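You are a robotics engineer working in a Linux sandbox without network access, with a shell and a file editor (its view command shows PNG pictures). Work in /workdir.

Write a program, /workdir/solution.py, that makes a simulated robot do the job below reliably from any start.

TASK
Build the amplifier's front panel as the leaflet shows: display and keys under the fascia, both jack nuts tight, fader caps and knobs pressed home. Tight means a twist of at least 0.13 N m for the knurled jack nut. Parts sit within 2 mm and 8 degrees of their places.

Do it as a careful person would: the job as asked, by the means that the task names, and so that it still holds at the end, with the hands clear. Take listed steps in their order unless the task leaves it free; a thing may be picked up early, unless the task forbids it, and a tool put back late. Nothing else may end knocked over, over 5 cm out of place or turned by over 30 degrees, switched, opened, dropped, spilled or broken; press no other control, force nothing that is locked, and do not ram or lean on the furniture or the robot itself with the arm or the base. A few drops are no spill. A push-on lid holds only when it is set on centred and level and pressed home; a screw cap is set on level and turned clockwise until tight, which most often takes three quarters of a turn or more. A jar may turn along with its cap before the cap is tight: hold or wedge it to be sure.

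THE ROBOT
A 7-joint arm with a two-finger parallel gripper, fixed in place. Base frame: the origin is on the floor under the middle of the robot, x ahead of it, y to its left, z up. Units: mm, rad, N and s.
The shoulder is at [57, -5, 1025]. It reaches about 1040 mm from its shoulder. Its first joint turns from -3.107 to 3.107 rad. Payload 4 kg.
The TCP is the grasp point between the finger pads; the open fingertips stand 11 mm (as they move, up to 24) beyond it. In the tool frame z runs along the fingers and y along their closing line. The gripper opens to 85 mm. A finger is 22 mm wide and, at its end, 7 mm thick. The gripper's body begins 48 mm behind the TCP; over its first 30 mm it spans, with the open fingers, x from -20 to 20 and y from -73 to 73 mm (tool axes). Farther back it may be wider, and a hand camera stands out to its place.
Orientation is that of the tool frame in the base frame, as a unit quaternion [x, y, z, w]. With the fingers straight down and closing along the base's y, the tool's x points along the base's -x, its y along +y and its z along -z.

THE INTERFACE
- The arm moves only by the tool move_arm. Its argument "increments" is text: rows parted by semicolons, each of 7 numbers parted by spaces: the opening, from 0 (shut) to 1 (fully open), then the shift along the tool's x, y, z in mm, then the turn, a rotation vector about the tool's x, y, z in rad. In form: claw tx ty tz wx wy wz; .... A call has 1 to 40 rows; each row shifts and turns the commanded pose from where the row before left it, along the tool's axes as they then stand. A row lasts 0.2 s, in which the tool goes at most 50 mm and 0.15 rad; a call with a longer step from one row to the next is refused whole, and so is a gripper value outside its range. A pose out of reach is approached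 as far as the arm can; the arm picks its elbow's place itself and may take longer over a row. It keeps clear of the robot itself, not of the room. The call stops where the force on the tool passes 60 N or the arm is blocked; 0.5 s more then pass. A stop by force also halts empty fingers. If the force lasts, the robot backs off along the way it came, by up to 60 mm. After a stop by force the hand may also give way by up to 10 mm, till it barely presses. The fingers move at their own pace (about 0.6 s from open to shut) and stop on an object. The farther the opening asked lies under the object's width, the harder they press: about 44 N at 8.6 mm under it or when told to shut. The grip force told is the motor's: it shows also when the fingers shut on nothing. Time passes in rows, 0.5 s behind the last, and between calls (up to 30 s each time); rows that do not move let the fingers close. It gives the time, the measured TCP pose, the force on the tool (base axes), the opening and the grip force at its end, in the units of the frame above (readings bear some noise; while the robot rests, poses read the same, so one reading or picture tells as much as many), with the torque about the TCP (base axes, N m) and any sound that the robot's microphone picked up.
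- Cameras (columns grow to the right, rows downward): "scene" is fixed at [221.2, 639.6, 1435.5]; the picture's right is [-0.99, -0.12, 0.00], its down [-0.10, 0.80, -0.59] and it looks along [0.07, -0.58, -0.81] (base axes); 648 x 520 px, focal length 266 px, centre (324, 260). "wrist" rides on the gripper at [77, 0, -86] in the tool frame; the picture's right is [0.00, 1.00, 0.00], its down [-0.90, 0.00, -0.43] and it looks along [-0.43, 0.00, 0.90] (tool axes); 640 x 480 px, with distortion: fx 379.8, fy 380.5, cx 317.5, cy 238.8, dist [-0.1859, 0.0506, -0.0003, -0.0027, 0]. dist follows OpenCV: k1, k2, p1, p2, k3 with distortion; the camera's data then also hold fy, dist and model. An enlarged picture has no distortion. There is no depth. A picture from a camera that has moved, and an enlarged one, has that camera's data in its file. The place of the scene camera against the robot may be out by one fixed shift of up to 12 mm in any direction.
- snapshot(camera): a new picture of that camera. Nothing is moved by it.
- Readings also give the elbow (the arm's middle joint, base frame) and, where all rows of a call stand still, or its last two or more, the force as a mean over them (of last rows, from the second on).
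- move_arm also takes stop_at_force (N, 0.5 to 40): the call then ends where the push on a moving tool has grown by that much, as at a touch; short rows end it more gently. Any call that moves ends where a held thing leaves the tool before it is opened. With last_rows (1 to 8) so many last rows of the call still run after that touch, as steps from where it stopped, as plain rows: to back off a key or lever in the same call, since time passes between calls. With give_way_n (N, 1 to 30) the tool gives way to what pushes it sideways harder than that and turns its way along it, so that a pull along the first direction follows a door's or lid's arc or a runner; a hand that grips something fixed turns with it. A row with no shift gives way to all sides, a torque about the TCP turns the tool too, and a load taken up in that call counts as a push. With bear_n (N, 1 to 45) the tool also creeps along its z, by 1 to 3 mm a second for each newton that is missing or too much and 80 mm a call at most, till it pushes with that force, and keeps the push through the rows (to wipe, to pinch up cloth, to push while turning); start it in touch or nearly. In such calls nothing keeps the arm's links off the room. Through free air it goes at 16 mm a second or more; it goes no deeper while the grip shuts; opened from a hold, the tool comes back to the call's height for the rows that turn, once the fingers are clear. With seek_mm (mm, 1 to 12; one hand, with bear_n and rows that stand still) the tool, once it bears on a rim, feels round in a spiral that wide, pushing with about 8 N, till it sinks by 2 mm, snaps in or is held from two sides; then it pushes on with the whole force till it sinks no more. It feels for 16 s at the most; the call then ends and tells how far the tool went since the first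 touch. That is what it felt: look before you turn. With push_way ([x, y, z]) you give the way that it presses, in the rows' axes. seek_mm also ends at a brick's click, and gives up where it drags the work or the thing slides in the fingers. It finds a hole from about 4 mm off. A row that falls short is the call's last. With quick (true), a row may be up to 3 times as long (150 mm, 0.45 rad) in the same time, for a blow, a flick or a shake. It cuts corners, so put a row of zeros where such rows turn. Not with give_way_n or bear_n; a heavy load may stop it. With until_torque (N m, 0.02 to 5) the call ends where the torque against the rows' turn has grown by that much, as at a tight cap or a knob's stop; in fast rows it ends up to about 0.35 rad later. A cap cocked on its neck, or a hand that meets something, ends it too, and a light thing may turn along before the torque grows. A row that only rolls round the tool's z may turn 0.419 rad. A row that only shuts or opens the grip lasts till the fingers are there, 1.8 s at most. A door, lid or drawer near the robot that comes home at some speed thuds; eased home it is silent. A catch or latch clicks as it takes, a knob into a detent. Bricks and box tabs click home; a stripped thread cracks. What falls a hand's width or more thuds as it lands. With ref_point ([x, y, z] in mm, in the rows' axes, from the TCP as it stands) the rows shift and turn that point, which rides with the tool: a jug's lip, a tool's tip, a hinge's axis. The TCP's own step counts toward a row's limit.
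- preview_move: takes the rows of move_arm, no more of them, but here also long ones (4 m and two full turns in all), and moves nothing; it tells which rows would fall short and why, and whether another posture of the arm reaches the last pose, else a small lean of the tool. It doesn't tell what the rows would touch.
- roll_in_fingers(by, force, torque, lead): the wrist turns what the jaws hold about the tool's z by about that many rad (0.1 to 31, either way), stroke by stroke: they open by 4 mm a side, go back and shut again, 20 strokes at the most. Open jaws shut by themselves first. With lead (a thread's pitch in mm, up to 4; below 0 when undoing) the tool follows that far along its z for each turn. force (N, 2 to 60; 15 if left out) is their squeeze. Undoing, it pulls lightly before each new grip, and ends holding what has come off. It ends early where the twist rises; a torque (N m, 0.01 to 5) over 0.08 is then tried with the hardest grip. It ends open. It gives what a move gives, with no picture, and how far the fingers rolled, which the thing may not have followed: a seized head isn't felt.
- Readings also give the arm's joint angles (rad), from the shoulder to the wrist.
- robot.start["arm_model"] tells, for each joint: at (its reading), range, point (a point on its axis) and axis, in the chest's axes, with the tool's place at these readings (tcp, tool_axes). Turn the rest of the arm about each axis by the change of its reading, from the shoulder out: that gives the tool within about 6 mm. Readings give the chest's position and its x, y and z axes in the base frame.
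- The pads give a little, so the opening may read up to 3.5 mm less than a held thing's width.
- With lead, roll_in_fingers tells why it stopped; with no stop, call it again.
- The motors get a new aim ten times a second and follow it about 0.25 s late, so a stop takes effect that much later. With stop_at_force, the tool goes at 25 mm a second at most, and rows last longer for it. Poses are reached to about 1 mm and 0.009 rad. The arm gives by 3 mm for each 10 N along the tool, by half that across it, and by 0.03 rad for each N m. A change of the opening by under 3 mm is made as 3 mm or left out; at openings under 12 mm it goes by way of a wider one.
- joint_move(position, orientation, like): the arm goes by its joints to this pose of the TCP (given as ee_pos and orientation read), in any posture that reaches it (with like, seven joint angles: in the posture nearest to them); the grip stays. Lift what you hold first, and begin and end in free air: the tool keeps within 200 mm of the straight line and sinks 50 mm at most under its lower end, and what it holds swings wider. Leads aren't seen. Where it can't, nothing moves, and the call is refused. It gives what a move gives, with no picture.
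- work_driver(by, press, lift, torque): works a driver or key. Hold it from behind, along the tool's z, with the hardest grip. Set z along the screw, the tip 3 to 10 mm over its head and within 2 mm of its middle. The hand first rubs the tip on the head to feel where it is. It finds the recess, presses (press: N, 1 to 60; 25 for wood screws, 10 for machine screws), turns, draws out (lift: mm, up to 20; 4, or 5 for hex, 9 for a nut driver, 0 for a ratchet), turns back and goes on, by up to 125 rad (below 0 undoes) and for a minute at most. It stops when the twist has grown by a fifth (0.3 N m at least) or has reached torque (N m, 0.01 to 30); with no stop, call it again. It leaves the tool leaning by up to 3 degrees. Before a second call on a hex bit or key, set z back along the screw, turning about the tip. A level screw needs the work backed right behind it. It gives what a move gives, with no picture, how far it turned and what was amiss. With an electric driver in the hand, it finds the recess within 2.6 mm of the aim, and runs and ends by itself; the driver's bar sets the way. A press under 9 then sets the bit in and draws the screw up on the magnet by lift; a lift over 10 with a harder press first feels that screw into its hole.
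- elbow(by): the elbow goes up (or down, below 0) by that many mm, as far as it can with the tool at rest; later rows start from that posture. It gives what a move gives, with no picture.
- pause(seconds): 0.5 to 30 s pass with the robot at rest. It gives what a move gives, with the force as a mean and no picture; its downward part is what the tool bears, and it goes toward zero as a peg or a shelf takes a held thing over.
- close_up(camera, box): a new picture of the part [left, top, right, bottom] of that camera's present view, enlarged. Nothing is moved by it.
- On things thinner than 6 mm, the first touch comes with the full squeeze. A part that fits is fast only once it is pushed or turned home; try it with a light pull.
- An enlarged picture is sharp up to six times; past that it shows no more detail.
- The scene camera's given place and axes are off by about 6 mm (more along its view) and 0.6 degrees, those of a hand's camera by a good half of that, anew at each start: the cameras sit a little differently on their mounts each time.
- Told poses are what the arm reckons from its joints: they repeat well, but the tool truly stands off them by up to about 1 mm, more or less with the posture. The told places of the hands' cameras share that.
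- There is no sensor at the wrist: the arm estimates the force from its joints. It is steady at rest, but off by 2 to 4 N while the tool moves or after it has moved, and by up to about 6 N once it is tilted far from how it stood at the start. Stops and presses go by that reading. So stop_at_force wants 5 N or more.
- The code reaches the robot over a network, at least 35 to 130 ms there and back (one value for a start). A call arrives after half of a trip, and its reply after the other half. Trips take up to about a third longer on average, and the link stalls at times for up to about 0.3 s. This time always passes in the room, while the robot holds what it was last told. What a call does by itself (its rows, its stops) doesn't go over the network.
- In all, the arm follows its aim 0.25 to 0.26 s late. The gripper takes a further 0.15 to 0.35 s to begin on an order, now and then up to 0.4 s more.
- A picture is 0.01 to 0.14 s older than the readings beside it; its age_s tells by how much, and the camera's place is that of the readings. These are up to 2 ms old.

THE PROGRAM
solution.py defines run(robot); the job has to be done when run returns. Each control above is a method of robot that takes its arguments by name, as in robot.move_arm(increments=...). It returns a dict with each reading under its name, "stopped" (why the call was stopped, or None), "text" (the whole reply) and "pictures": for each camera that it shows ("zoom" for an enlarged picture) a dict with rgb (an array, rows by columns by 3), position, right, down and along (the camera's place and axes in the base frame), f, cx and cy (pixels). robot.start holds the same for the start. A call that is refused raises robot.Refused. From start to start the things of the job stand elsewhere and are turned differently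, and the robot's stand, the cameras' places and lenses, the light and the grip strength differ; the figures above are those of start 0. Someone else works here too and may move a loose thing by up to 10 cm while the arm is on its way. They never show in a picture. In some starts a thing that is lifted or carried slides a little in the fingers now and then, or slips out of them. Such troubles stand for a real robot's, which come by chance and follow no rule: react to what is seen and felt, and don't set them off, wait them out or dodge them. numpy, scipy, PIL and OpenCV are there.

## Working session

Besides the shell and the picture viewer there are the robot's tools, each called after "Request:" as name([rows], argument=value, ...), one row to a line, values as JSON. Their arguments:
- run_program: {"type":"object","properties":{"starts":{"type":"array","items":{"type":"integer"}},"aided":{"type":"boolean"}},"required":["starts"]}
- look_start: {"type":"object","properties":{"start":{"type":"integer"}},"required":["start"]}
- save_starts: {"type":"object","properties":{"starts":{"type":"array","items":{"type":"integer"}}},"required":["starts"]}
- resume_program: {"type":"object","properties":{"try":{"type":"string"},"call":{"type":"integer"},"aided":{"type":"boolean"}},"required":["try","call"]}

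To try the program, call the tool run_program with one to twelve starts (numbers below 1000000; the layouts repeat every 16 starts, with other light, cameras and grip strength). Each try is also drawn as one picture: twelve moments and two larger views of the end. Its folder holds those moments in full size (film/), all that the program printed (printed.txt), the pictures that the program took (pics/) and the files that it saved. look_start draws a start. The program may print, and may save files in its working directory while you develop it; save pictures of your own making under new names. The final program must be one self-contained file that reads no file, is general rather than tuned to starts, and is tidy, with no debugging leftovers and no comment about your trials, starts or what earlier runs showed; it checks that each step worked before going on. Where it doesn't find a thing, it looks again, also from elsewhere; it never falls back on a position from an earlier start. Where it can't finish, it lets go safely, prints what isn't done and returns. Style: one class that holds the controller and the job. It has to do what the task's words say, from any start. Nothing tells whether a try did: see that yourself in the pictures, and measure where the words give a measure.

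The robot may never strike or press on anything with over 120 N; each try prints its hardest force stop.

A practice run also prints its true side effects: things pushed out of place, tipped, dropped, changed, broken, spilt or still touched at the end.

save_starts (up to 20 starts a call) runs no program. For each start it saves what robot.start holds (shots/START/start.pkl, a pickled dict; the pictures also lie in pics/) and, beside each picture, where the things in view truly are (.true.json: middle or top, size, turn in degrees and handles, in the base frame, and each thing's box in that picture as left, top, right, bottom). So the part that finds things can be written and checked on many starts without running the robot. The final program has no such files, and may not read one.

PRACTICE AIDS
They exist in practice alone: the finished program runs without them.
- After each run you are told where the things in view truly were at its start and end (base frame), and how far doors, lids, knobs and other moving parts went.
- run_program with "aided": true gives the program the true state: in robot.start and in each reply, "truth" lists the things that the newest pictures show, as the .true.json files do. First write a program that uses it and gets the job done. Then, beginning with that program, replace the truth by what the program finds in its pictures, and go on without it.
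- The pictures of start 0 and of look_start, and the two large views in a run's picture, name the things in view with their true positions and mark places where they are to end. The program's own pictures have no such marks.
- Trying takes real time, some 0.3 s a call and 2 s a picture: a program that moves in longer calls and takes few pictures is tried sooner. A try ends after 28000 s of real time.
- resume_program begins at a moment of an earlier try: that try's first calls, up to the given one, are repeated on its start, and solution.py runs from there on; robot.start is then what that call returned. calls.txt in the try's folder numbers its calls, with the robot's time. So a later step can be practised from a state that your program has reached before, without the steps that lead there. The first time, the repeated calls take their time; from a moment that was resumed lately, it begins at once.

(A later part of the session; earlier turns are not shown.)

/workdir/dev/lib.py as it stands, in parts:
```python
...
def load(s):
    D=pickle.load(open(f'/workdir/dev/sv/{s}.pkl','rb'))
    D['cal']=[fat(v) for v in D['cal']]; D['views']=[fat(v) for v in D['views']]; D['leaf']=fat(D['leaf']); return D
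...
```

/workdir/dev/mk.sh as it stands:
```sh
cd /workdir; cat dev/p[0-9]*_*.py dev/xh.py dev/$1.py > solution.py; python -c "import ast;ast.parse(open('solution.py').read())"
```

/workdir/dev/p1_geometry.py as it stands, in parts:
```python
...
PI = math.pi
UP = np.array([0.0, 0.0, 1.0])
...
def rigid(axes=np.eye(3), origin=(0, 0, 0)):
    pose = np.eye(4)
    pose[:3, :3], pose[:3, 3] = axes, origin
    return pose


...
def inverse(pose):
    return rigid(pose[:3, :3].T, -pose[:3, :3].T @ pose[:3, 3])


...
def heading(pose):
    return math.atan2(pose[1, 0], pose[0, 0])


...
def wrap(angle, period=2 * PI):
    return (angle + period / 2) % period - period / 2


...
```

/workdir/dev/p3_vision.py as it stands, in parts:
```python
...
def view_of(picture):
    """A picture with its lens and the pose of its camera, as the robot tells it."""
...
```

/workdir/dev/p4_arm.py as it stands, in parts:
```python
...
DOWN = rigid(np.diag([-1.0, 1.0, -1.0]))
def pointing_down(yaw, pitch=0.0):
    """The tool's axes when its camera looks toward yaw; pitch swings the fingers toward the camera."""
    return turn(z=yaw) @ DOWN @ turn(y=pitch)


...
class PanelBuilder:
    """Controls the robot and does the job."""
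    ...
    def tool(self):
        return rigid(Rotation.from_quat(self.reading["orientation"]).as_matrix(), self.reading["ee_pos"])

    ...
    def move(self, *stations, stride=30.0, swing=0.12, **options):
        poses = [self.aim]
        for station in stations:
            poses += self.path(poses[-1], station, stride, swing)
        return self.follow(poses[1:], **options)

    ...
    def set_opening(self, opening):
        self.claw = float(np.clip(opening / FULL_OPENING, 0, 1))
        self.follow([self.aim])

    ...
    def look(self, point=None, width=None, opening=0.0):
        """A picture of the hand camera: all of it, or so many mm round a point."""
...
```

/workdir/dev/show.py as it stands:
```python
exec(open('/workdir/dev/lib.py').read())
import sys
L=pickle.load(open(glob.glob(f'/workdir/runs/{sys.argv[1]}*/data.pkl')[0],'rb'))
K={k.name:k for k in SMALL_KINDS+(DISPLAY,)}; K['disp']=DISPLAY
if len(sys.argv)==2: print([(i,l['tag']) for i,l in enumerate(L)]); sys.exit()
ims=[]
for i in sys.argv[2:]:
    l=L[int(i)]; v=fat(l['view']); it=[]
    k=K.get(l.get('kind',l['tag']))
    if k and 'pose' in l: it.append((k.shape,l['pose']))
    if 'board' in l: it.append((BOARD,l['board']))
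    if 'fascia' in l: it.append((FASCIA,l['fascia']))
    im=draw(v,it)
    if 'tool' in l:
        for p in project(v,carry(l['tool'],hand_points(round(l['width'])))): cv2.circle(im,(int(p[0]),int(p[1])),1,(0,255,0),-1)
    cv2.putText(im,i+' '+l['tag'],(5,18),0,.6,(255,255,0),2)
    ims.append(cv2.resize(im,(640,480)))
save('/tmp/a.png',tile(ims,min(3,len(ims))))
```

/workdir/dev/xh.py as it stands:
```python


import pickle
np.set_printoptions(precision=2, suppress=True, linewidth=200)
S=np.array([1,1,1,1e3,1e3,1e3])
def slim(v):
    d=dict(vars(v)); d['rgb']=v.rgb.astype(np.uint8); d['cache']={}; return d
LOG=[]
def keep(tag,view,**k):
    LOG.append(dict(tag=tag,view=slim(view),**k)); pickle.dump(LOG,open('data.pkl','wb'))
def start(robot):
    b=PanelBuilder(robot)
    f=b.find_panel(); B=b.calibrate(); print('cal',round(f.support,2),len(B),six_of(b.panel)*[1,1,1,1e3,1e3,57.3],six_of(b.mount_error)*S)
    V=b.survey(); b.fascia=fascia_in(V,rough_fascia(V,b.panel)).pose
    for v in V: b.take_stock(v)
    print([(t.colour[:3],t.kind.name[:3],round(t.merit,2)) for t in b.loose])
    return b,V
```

```bash
cd /workdir; head -28 runs/011_start21/printed.txt | tail -26; python dev/show.py 011; python dev/show.py 011 10 11 14 16 17 18 19 20 21
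```

```text
display sup 0.68 cost 0.33 w 22 lean 0.0 roll -1.38
 w 22.0 inhand 0.85 [-0.22 -0.33  0.02  2.11 -4.38  6.97]
 board 0.84 73 [-0.29 -0.24  0.26  0.22  0.01  0.5 ]
   37:-0.5,0.3,35.9 F0,0,0 | 35:-0.4,-0.2,34.3 F0,-1,1 | 33:-0.4,0.0,33.2 F2,-2,1 | 31:-0.5,0.0,32.7 F1,-3,3 | 29:-0.5,-0.0,32.7 F1,-3,5 | 27:-0.5,0.0,32.6 F1,-4,8 | 25:0.3,0.0,31.3 F0,-4,11 | 23:0.2,0.0,30.4 F2,-3,12 | 19:0.3,0.1,29.6 F2,-6,17 | 15:0.5,-0.1,25.4 F-1,-4,16heard: snap | 11:0.5,-0.1,25.4 F-1,-5,22 | 7:0.5,-0.1,25.4 F-1,-7,28 | 3:0.4,-0.0,25.4 F-2,-8,33 | -1:0.4,0.1,25.3 F-1,-10,38 | -5:0.5,0.2,25.2 F-2,-11,43 | -9:0.3,0.2,24.2 F-1,-10,47 side [-6.26 -4.57  0.  ]
   relaxed [ 0.59 -0.22  1.4 ]
key cap sup 0.98 cost 0.25 w 14 lean 0.0 roll 0.19
 w 14.0 inhand 0.66 [-0.88 -0.23 -0.23  1.52  0.85  0.26]
 board 0.84 129 [-0.01 -0.7   0.49  0.26  0.01 -0.35]
   39:-0.1,0.7,38.9 F0,0,0 | 37:-0.2,0.6,38.0 F1,-1,-0 | 35:0.0,0.7,35.7 F1,0,-0 | 33:0.1,0.3,34.0 F-1,0,1 | 31:0.4,0.4,31.4 F0,-0,-1 | 29:0.3,0.3,29.8 F0,-3,1 | 27:0.3,0.3,29.7 F0,-4,3 | 25:0.3,0.4,29.6 F0,-5,6 | 23:0.3,0.3,29.5 F-0,-6,9 side [0. 0. 0.]
   relaxed [ 0.53 -0.94 -1.4 ]
key cap sup 0.96 cost 0.39 w 14 lean 0.0 roll -1.33
 w 14.0 inhand 0.69 [ 0.16 -0.06  0.03  2.97  2.21  0.34]
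 board 0.88 94 [-0.1   0.19 -0.35  0.11  0.06 -0.05]
   39:-0.0,1.4,39.6 F0,0,0 | 37:-0.1,1.3,36.8 F-1,-1,1 | 35:-0.0,1.4,36.2 F0,-2,3 | 33:0.0,1.5,36.2 F-1,-3,5 | 31:0.1,1.6,36.2 F-2,-3,8 | 29:0.1,1.8,36.2 F-1,-3,11 side [-0.41 -0.06  0.  ]
   relaxed [-1.83 -2.76  0.3 ]
key cap sup 0.93 cost 0.3 w 14 lean 0.0 roll -1.29
 w 14.0 inhand 0.55 [ 0.23  0.21  0.03 -3.09  0.8   1.7 ]
 board 0.91 103 [0.09 0.38 0.06 0.15 0.08 0.45]
   39:-0.3,1.4,39.2 F0,0,0 | 37:-0.3,1.4,37.1 F-1,1,-0 | 35:-0.4,1.0,35.3 F-0,1,-1 | 33:-0.4,0.9,35.1 F-1,-0,1 | 31:-0.2,0.3,30.6 F1,-2,-1 | 29:-0.1,0.2,30.1 F1,-3,1 | 27:0.1,0.0,30.0 F1,-4,4 | 25:0.2,0.1,29.9 F1,-4,7 | 23:-0.2,-0.1,29.1 F1,-4,9heard: snap | 21:-0.2,-0.1,29.1 F1,-5,12 side [-0.32 -0.43  0.  ]
   relaxed [ 2.4  -0.52 -1.3 ]
key cap sup 0.97 cost 0.28 w 14 lean 0.0 roll -1.25
 w 14.0 inhand 0.6 [-0.22  0.2  -0.04 -0.57  0.92  0.19]
 board 0.93 111 [ 0.02  0.49 -0.05  0.08  0.19  0.45]
   39:-0.5,1.4,39.4 F0,0,0 | 37:-0.1,1.0,37.2 F-1,-2,-0 | 35:0.1,1.4,35.9 F-2,-1,-0 | 33:0.2,1.3,35.6 F-2,-2,3 | 31:-0.2,0.3,30.8 F-0,-2,-0 | 29:-0.2,0.4,30.4 F-1,-4,1 | 27:-0.0,0.4,30.3 F-1,-6,5 | 25:0.1,0.2,30.4 F-1,-6,8 | 23:0.2,0.1,30.3 F-1,-7,10 side [0. 0. 0.]
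   relaxed [ 0.46 -2.94 -3.7 ]
key cap sup 0.98 cost 0.44 w 14 lean 0.0 roll -1.46
[(0, 'display'), (1, 'hover'), (2, 'key cap'), (3, 'hover'), (4, 'key cap'), (5, 'hover'), (6, 'key cap'), (7, 'hover'), (8, 'key cap'), (9, 'hover'), (10, 'key cap'), (11, 'hover'), (12, 'board'), (13, 'fascia'), (14, 'fascia'), (15, 'fascia'), (16, 'fascia'), (17, 'fascia'), (18, 'fascia'), (19, 'jack nut'), (20, 'hover'), (21, 'nut')]
```

View /tmp/a.png

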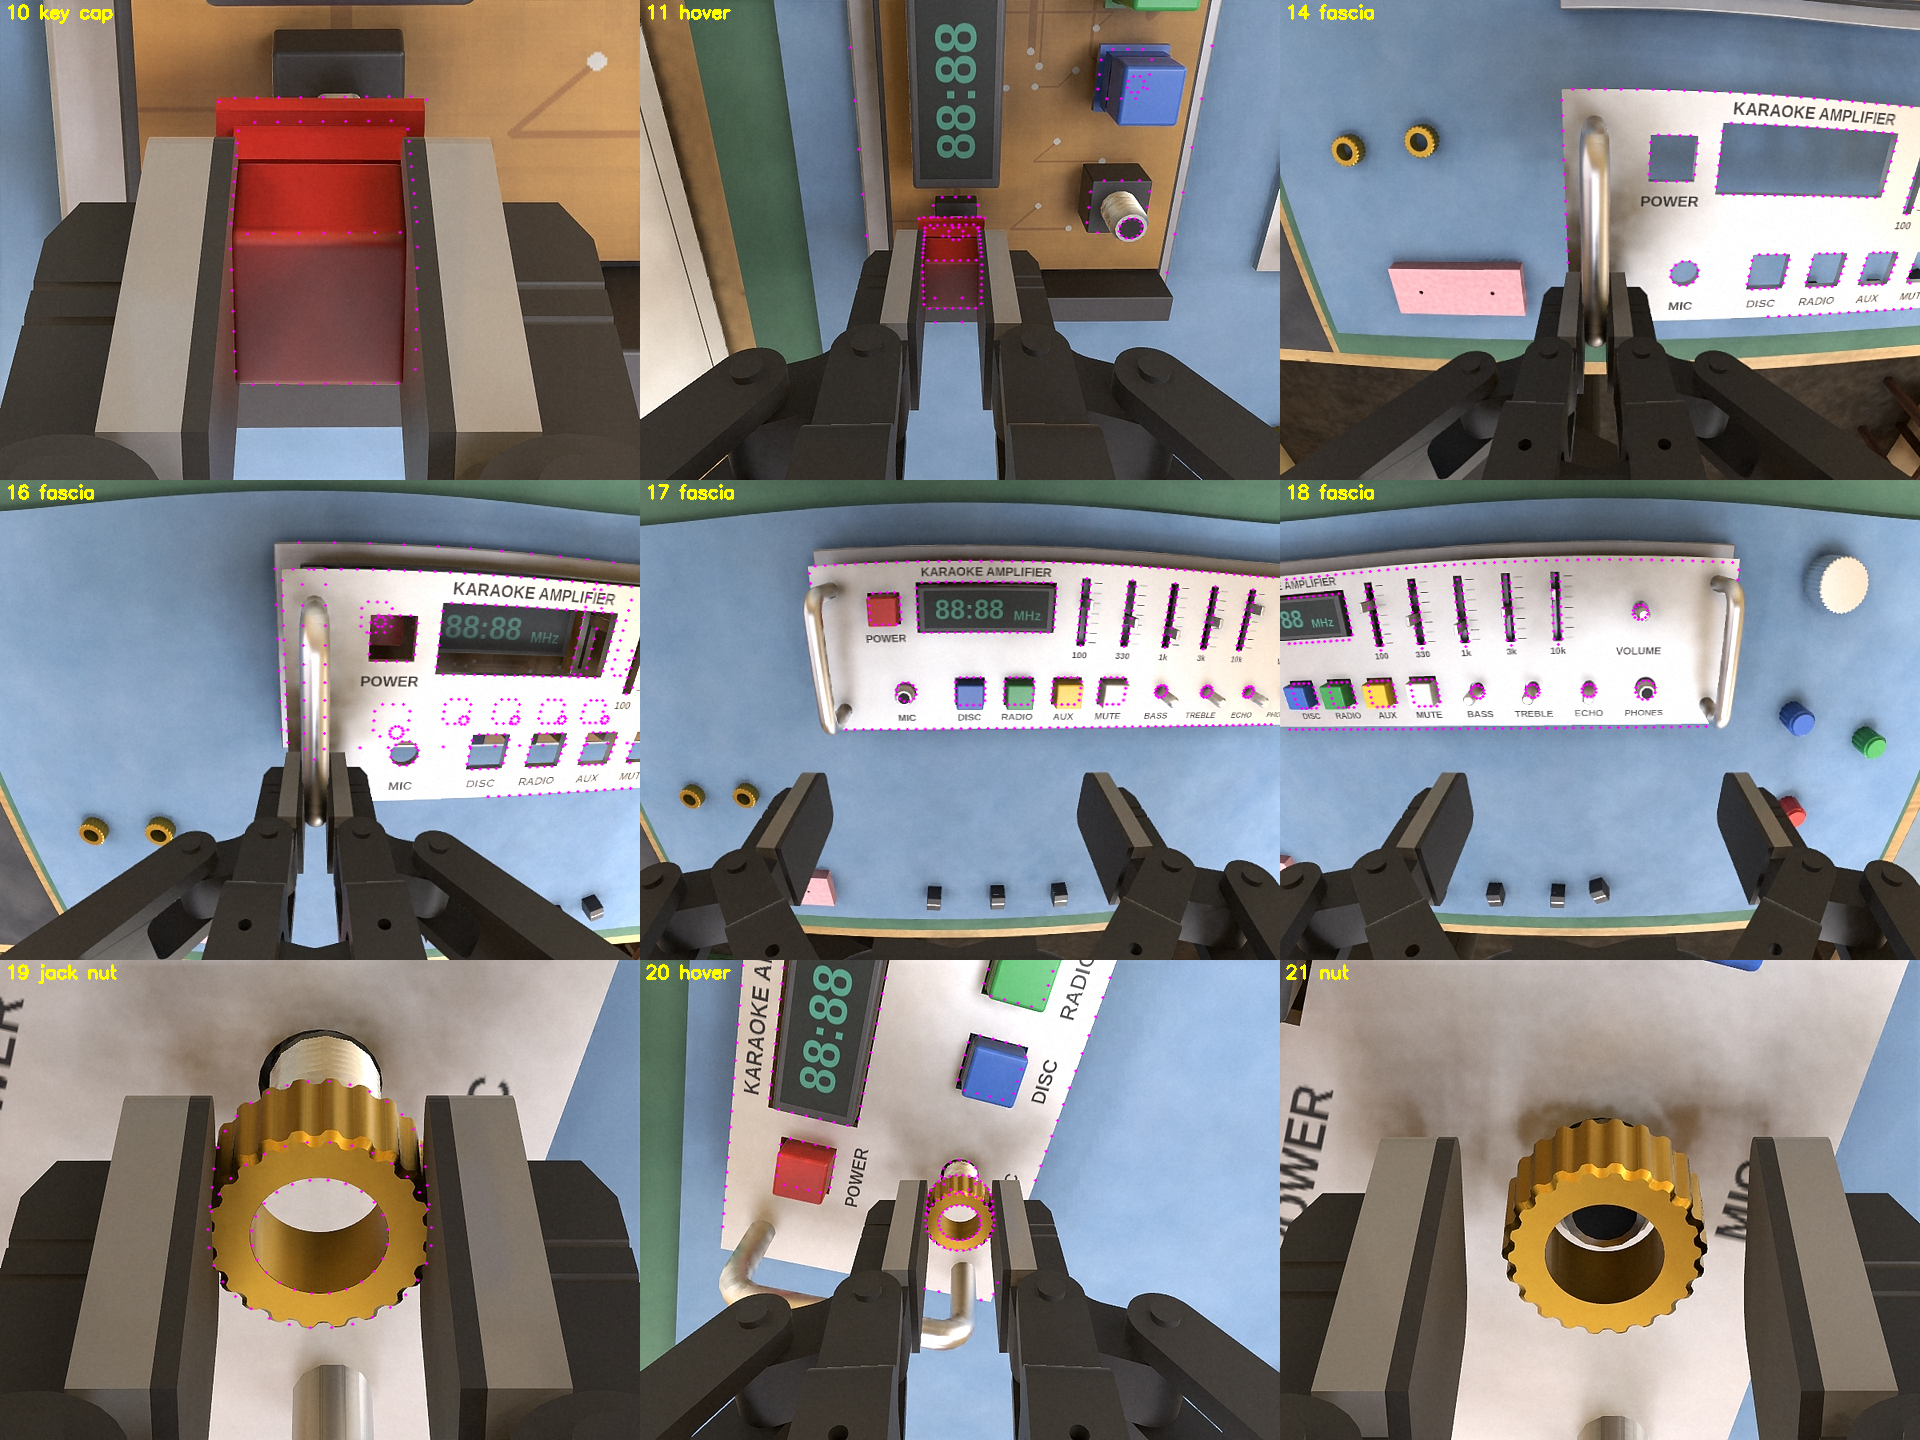

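```bash
cd /workdir; tail -5 runs/011_start21/calls.txt | cut -c1-200; cat >> dev/xh.py <<'E'
def sounds(b): return [l for l in b.reading['text'].split('\n') if l.split(':')[0] not in ('clock','ee_pos','orientation','force','torque','width','finger_force','joint angles','elbow','chest position','chest axes','mean force') and not l.startswith('joints allow')]
def resumed(robot,state):
    import base64,zlib
    b=PanelBuilder.__new__(PanelBuilder); b.robot=robot; b.reading=robot.start
    vars(b).update(pickle.loads(zlib.decompress(base64.b64decode(state))))
    b.lens.rgb=np.zeros((480,640,3),np.float32); b.claw=b.reading['width']/85
    return b
E
cat > dev/mkstate.py <<'E'
exec(open('/workdir/dev/lib.py').read())
import base64,zlib
st=pickle.load(open('/workdir/runs/011_start21/state.pkl','rb')); s0=pickle.load(open('/workdir/shots/5/start.pkl','rb'))
lens=view_of(s0['pictures']['wrist']); lens.rgb=None
d=dict(panel=st['panel'],fascia=st['fascia'],mount_error=st['err'],mounts=st['mounts'][:30],aim=st['aim'],lens=lens,shoulder=np.array([60,0,1024.8]),loose=[],mounted=[])
open('/workdir/dev/state.txt','w').write("STATE=%r\n"%base64.b64encode(zlib.compress(pickle.dumps(d))).decode())
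E
python dev/mkstate.py; cat dev/state.txt > dev/x4.py; cat >> dev/x4.py <<'E'
def run(robot):
    b=resumed(robot,STATE); print(list(robot.start.keys()))
    axis=b.tool[:3,3].copy(); base=rigid(b.panel[:3,:3]); z0=axis[2]
    def at(yaw,dz): 
        T=base@pointing_down(yaw); T[:3,3]=axis+dz*UP; return T
    def rep(tag):
        r=b.reading; print('  ',tag,b.panel[:3,:3].T@(b.tool[:3,3]-axis),'yaw %.2f'%wrap(heading(inverse(base)@b.tool@DOWN)),b.panel[:3,:3].T@r['force'],r['torque'][2],r['width'],*sounds(b))
    y0=wrap(heading(inverse(base)@b.tool@DOWN)); print(y0); y0=round(y0/PI)*PI
    dz=0
    for k in range(3):
        b.move(at(y0+.8,dz)); rep('back'); b.set_opening(0); rep('shut')
        for a in (.4,0,-.4,-.8):
            b.move(at(y0+a,dz-2)); rep(a)
        b.set_opening(24); rep('open')
        v=b.look(axis-20*UP,60); keep('nut',v)
    b.move(at(y0,0))
    r=robot.roll_in_fingers(by=6.3,force=15,torque=0.2,lead=1.0); b.reading=r; rep('roll'); v=b.look(axis-20*UP,60); keep('nut',v)
    r=robot.roll_in_fingers(by=31,force=15,torque=0.2,lead=1.0); b.reading=r; rep('roll'); v=b.look(axis-20*UP,60); keep('nut',v)
    print(r['text'], list(r.keys()))
E
sh dev/mk.sh x4
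```

```text
211 281.3 s move_arm
212 282.1 s move_arm
213 282.9 s move_arm
214 284.5 s move_arm
215 284.6 s close_up
```

Request:
resume_program(try="011_start21", call=214, aided=true)

```text
start 21: the program ran to its end; ended at 412 s after 29 calls; force stops 0; side effects: none; picture: runs/012_start21/film.png
truly, at the start (base frame, mm): fascia plate middle [529.0, 132.0, 766.0], turned -51.0 degrees; display module middle [383.0, 434.0, 758.0], turned 31.0 degrees; key cap middle [448.0, 466.0, 758.0], turned -56.0 degrees; key cap middle [480.0, 428.0, 758.0], turned -51.0 degrees; key cap middle [512.0, 389.0, 758.0], turned -46.0 degrees; key cap middle [422.0, 412.0, 758.0], turned -56.0 degrees; key cap middle [453.0, 373.0, 758.0], turned -51.0 degrees; knurled jack nut middle [346.0, 370.0, 753.0], turned -51.0 degrees; knurled jack nut middle [380.0, 334.0, 753.0], turned 22.0 degrees; fader cap middle [386.0, 156.0, 756.0], turned -55.0 degrees; fader cap middle [421.0, 114.0, 756.0], turned -51.0 degrees; fader cap middle [456.0, 71.0, 756.0], turned -47.0 degrees; fader cap middle [491.0, 29.0, 756.0], turned -55.0 degrees; fader cap middle [519.0, 5.0, 756.0], turned 154.0 degrees; tone knob middle [730.0, 5.0, 758.0], turned -51.0 degrees; tone knob middle [756.0, -57.0, 758.0], turned -51.0 degrees
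truly, at the end (base frame, mm): fascia plate middle [631.0, 215.0, 802.0], turned -51.0 degrees; display module middle [600.0, 286.0, 783.0], turned -51.0 degrees; key cap middle [569.0, 325.0, 787.0], turned 129.0 degrees; key cap middle [561.0, 264.0, 787.0], turned -141.0 degrees; key cap middle [578.0, 244.0, 788.0], turned -51.0 degrees; key cap middle [594.0, 224.0, 787.0], turned -141.0 degrees; key cap middle [611.0, 204.0, 787.0], turned -141.0 degrees; knurled jack nut middle [540.0, 291.0, 794.0], turned -171.0 degrees; fader cap middle [386.0, 156.0, 756.0], turned -55.0 degrees; fader cap middle [421.0, 114.0, 756.0], turned -51.0 degrees; fader cap middle [456.0, 71.0, 756.0], turned -47.0 degrees; fader cap middle [491.0, 29.0, 756.0], turned -55.0 degrees; fader cap middle [519.0, 6.0, 756.0], turned 154.0 degrees; tone knob middle [730.0, 6.0, 758.0], turned -51.0 degrees; tone knob middle [756.0, -57.0, 758.0], turned -51.0 degrees; tone knob middle [678.0, -57.0, 758.0], turned -51.0 degrees
k', 'ee_pos', 'orientation', 'force', 'mean force', 'torque', 'width', 'finger_force', 'joint angles', 'elbow', "joints allow a turn about the tool's z of", 'chest position', 'chest axes', 'truth', 'pictures', 'arm_model']
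-2.8757223285016313
   back [ 0.31  0.39 -3.2 ] yaw -2.34 [-0.97  1.67 -0.1 ] -0.17 26.4
   shut [ 0.59  0.42 -2.8 ] yaw -2.35 [-0.58  0.72  0.9 ] -0.18 18.0
   0.4 [ 0.48  0.12 -2.8 ] yaw -2.74 [ 2.6   2.92 -0.8 ] -0.04 18.0
   0 [ 0.5  -0.02 -2.9 ] yaw 3.14 [2.76 3.43 0.4 ] -0.07 18.0
   -0.4 [ 0.52 -0.16 -3.  ] yaw 2.74 [2.31 1.6  1.1 ] -0.04 18.0
   -0.8 [ 0.52 -0.16 -2.9 ] yaw 2.34 [ 1.69  1.46 -0.2 ] -0.16 18.0
   open [-0.08  0.06 -1.6 ] yaw 2.34 [-0.73  2.13  1.4 ] -0.17 23.6
   back [-0.58 -0.56 -0.4 ] yaw -2.34 [-1.36  1.99  1.4 ] -0.1 23.6
   shut [-0.19 -0.23 -0.4 ] yaw -2.34 [-1.62  2.45  0.5 ] -0.13 18.0
   0.4 [-0.27 -0.17 -0.4 ] yaw -2.74 [-0.78  1.91  4.1 ] -0.18 18.0
   0 [-0.02  0.14 -0.5 ] yaw 3.14 [-1.79  0.8   5.2 ] -0.11 18.0
   -0.4 [ 0.13  0.16 -0.6 ] yaw 2.74 [-0.89  0.33  3.8 ] -0.16 18.0
   -0.8 [ 0.19  0.23 -0.7 ] yaw 2.34 [-0.25 -0.95  3.8 ] -0.09 18.0
   open [-0.27 -0.17 -2.6 ] yaw 2.34 [-0.84  2.47  1.5 ] -0.14 23.6
   back [-0.03  0.28 -1.3 ] yaw -2.34 [0.79 3.86 1.4 ] -0.24 23.6
   shut [ 0.2   0.09 -1.3 ] yaw -2.34 [1.01 3.17 1.1 ] -0.24 18.0
   0.4 [ 0.28  0.03 -1.4 ] yaw -2.74 [-1.45  0.27  3.2 ] -0.11 18.0
   0 [ 0.28  0.03 -1.5 ] yaw -3.14 [ 0.89 -0.33  5.5 ] -0.15 18.0
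   -0.4 [ 0.22 -0.05 -1.5 ] yaw 2.74 [-1.14  2.58  3.6 ] -0.08 18.0
   -0.8 [ 0.23 -0.19 -1.7 ] yaw 2.34 [-1.28 -1.28  4.4 ] -0.1 18.0
   open [ 0.09 -0.2  -1.7 ] yaw 2.34 [-1.62  1.81  0.3 ] -0.11 23.6
   roll [-0.14 -0.02 -1.2 ] yaw 3.12 [-0.53  0.94  0.5 ] -0.08 26.8 fingers rolled: 6.301 strokes: 4
   roll [-0.09  0.2  -3.6 ] yaw 1.20 [1.27 2.7  2.4 ] -0.14 27.6 fingers rolled: 14.486 strokes: 6
clock: 411.6
ee_pos: [540.1, 290.9, 817.3]
orientation: [-0.153, 0.988, -0.007, 0.002]
force: [2.9, 0.7, 2.4]
mean force: [2.91, 0.66, 2.34]
torque: [-0.15, 0.48, -0.14]
width: 27.6
finger_force: 0.0
joint angles: [0.92, 0.901, 0.702, 1.4, -0.602, 1.059, -2.948]
elbow: [266.9, 260.0, 1283.0]
chest position: [0.0, 0.1, 1024.9]
chest axes: [[1.0, 0.0, 0.0], [0.0, 1.0, 0.0], [0.0, 0.0, 1.0]]
fingers rolled: 14.486
strokes: 6 ['stopped', 'text', 'clock', 'ee_pos', 'orientation', 'force', 'mean force', 'torque', 'width', 'finger_force', 'joint angles', 'elbow', 'chest position', 'chest axes', 'fingers rolled', 'strokes', 'truth', 'pictures']
```

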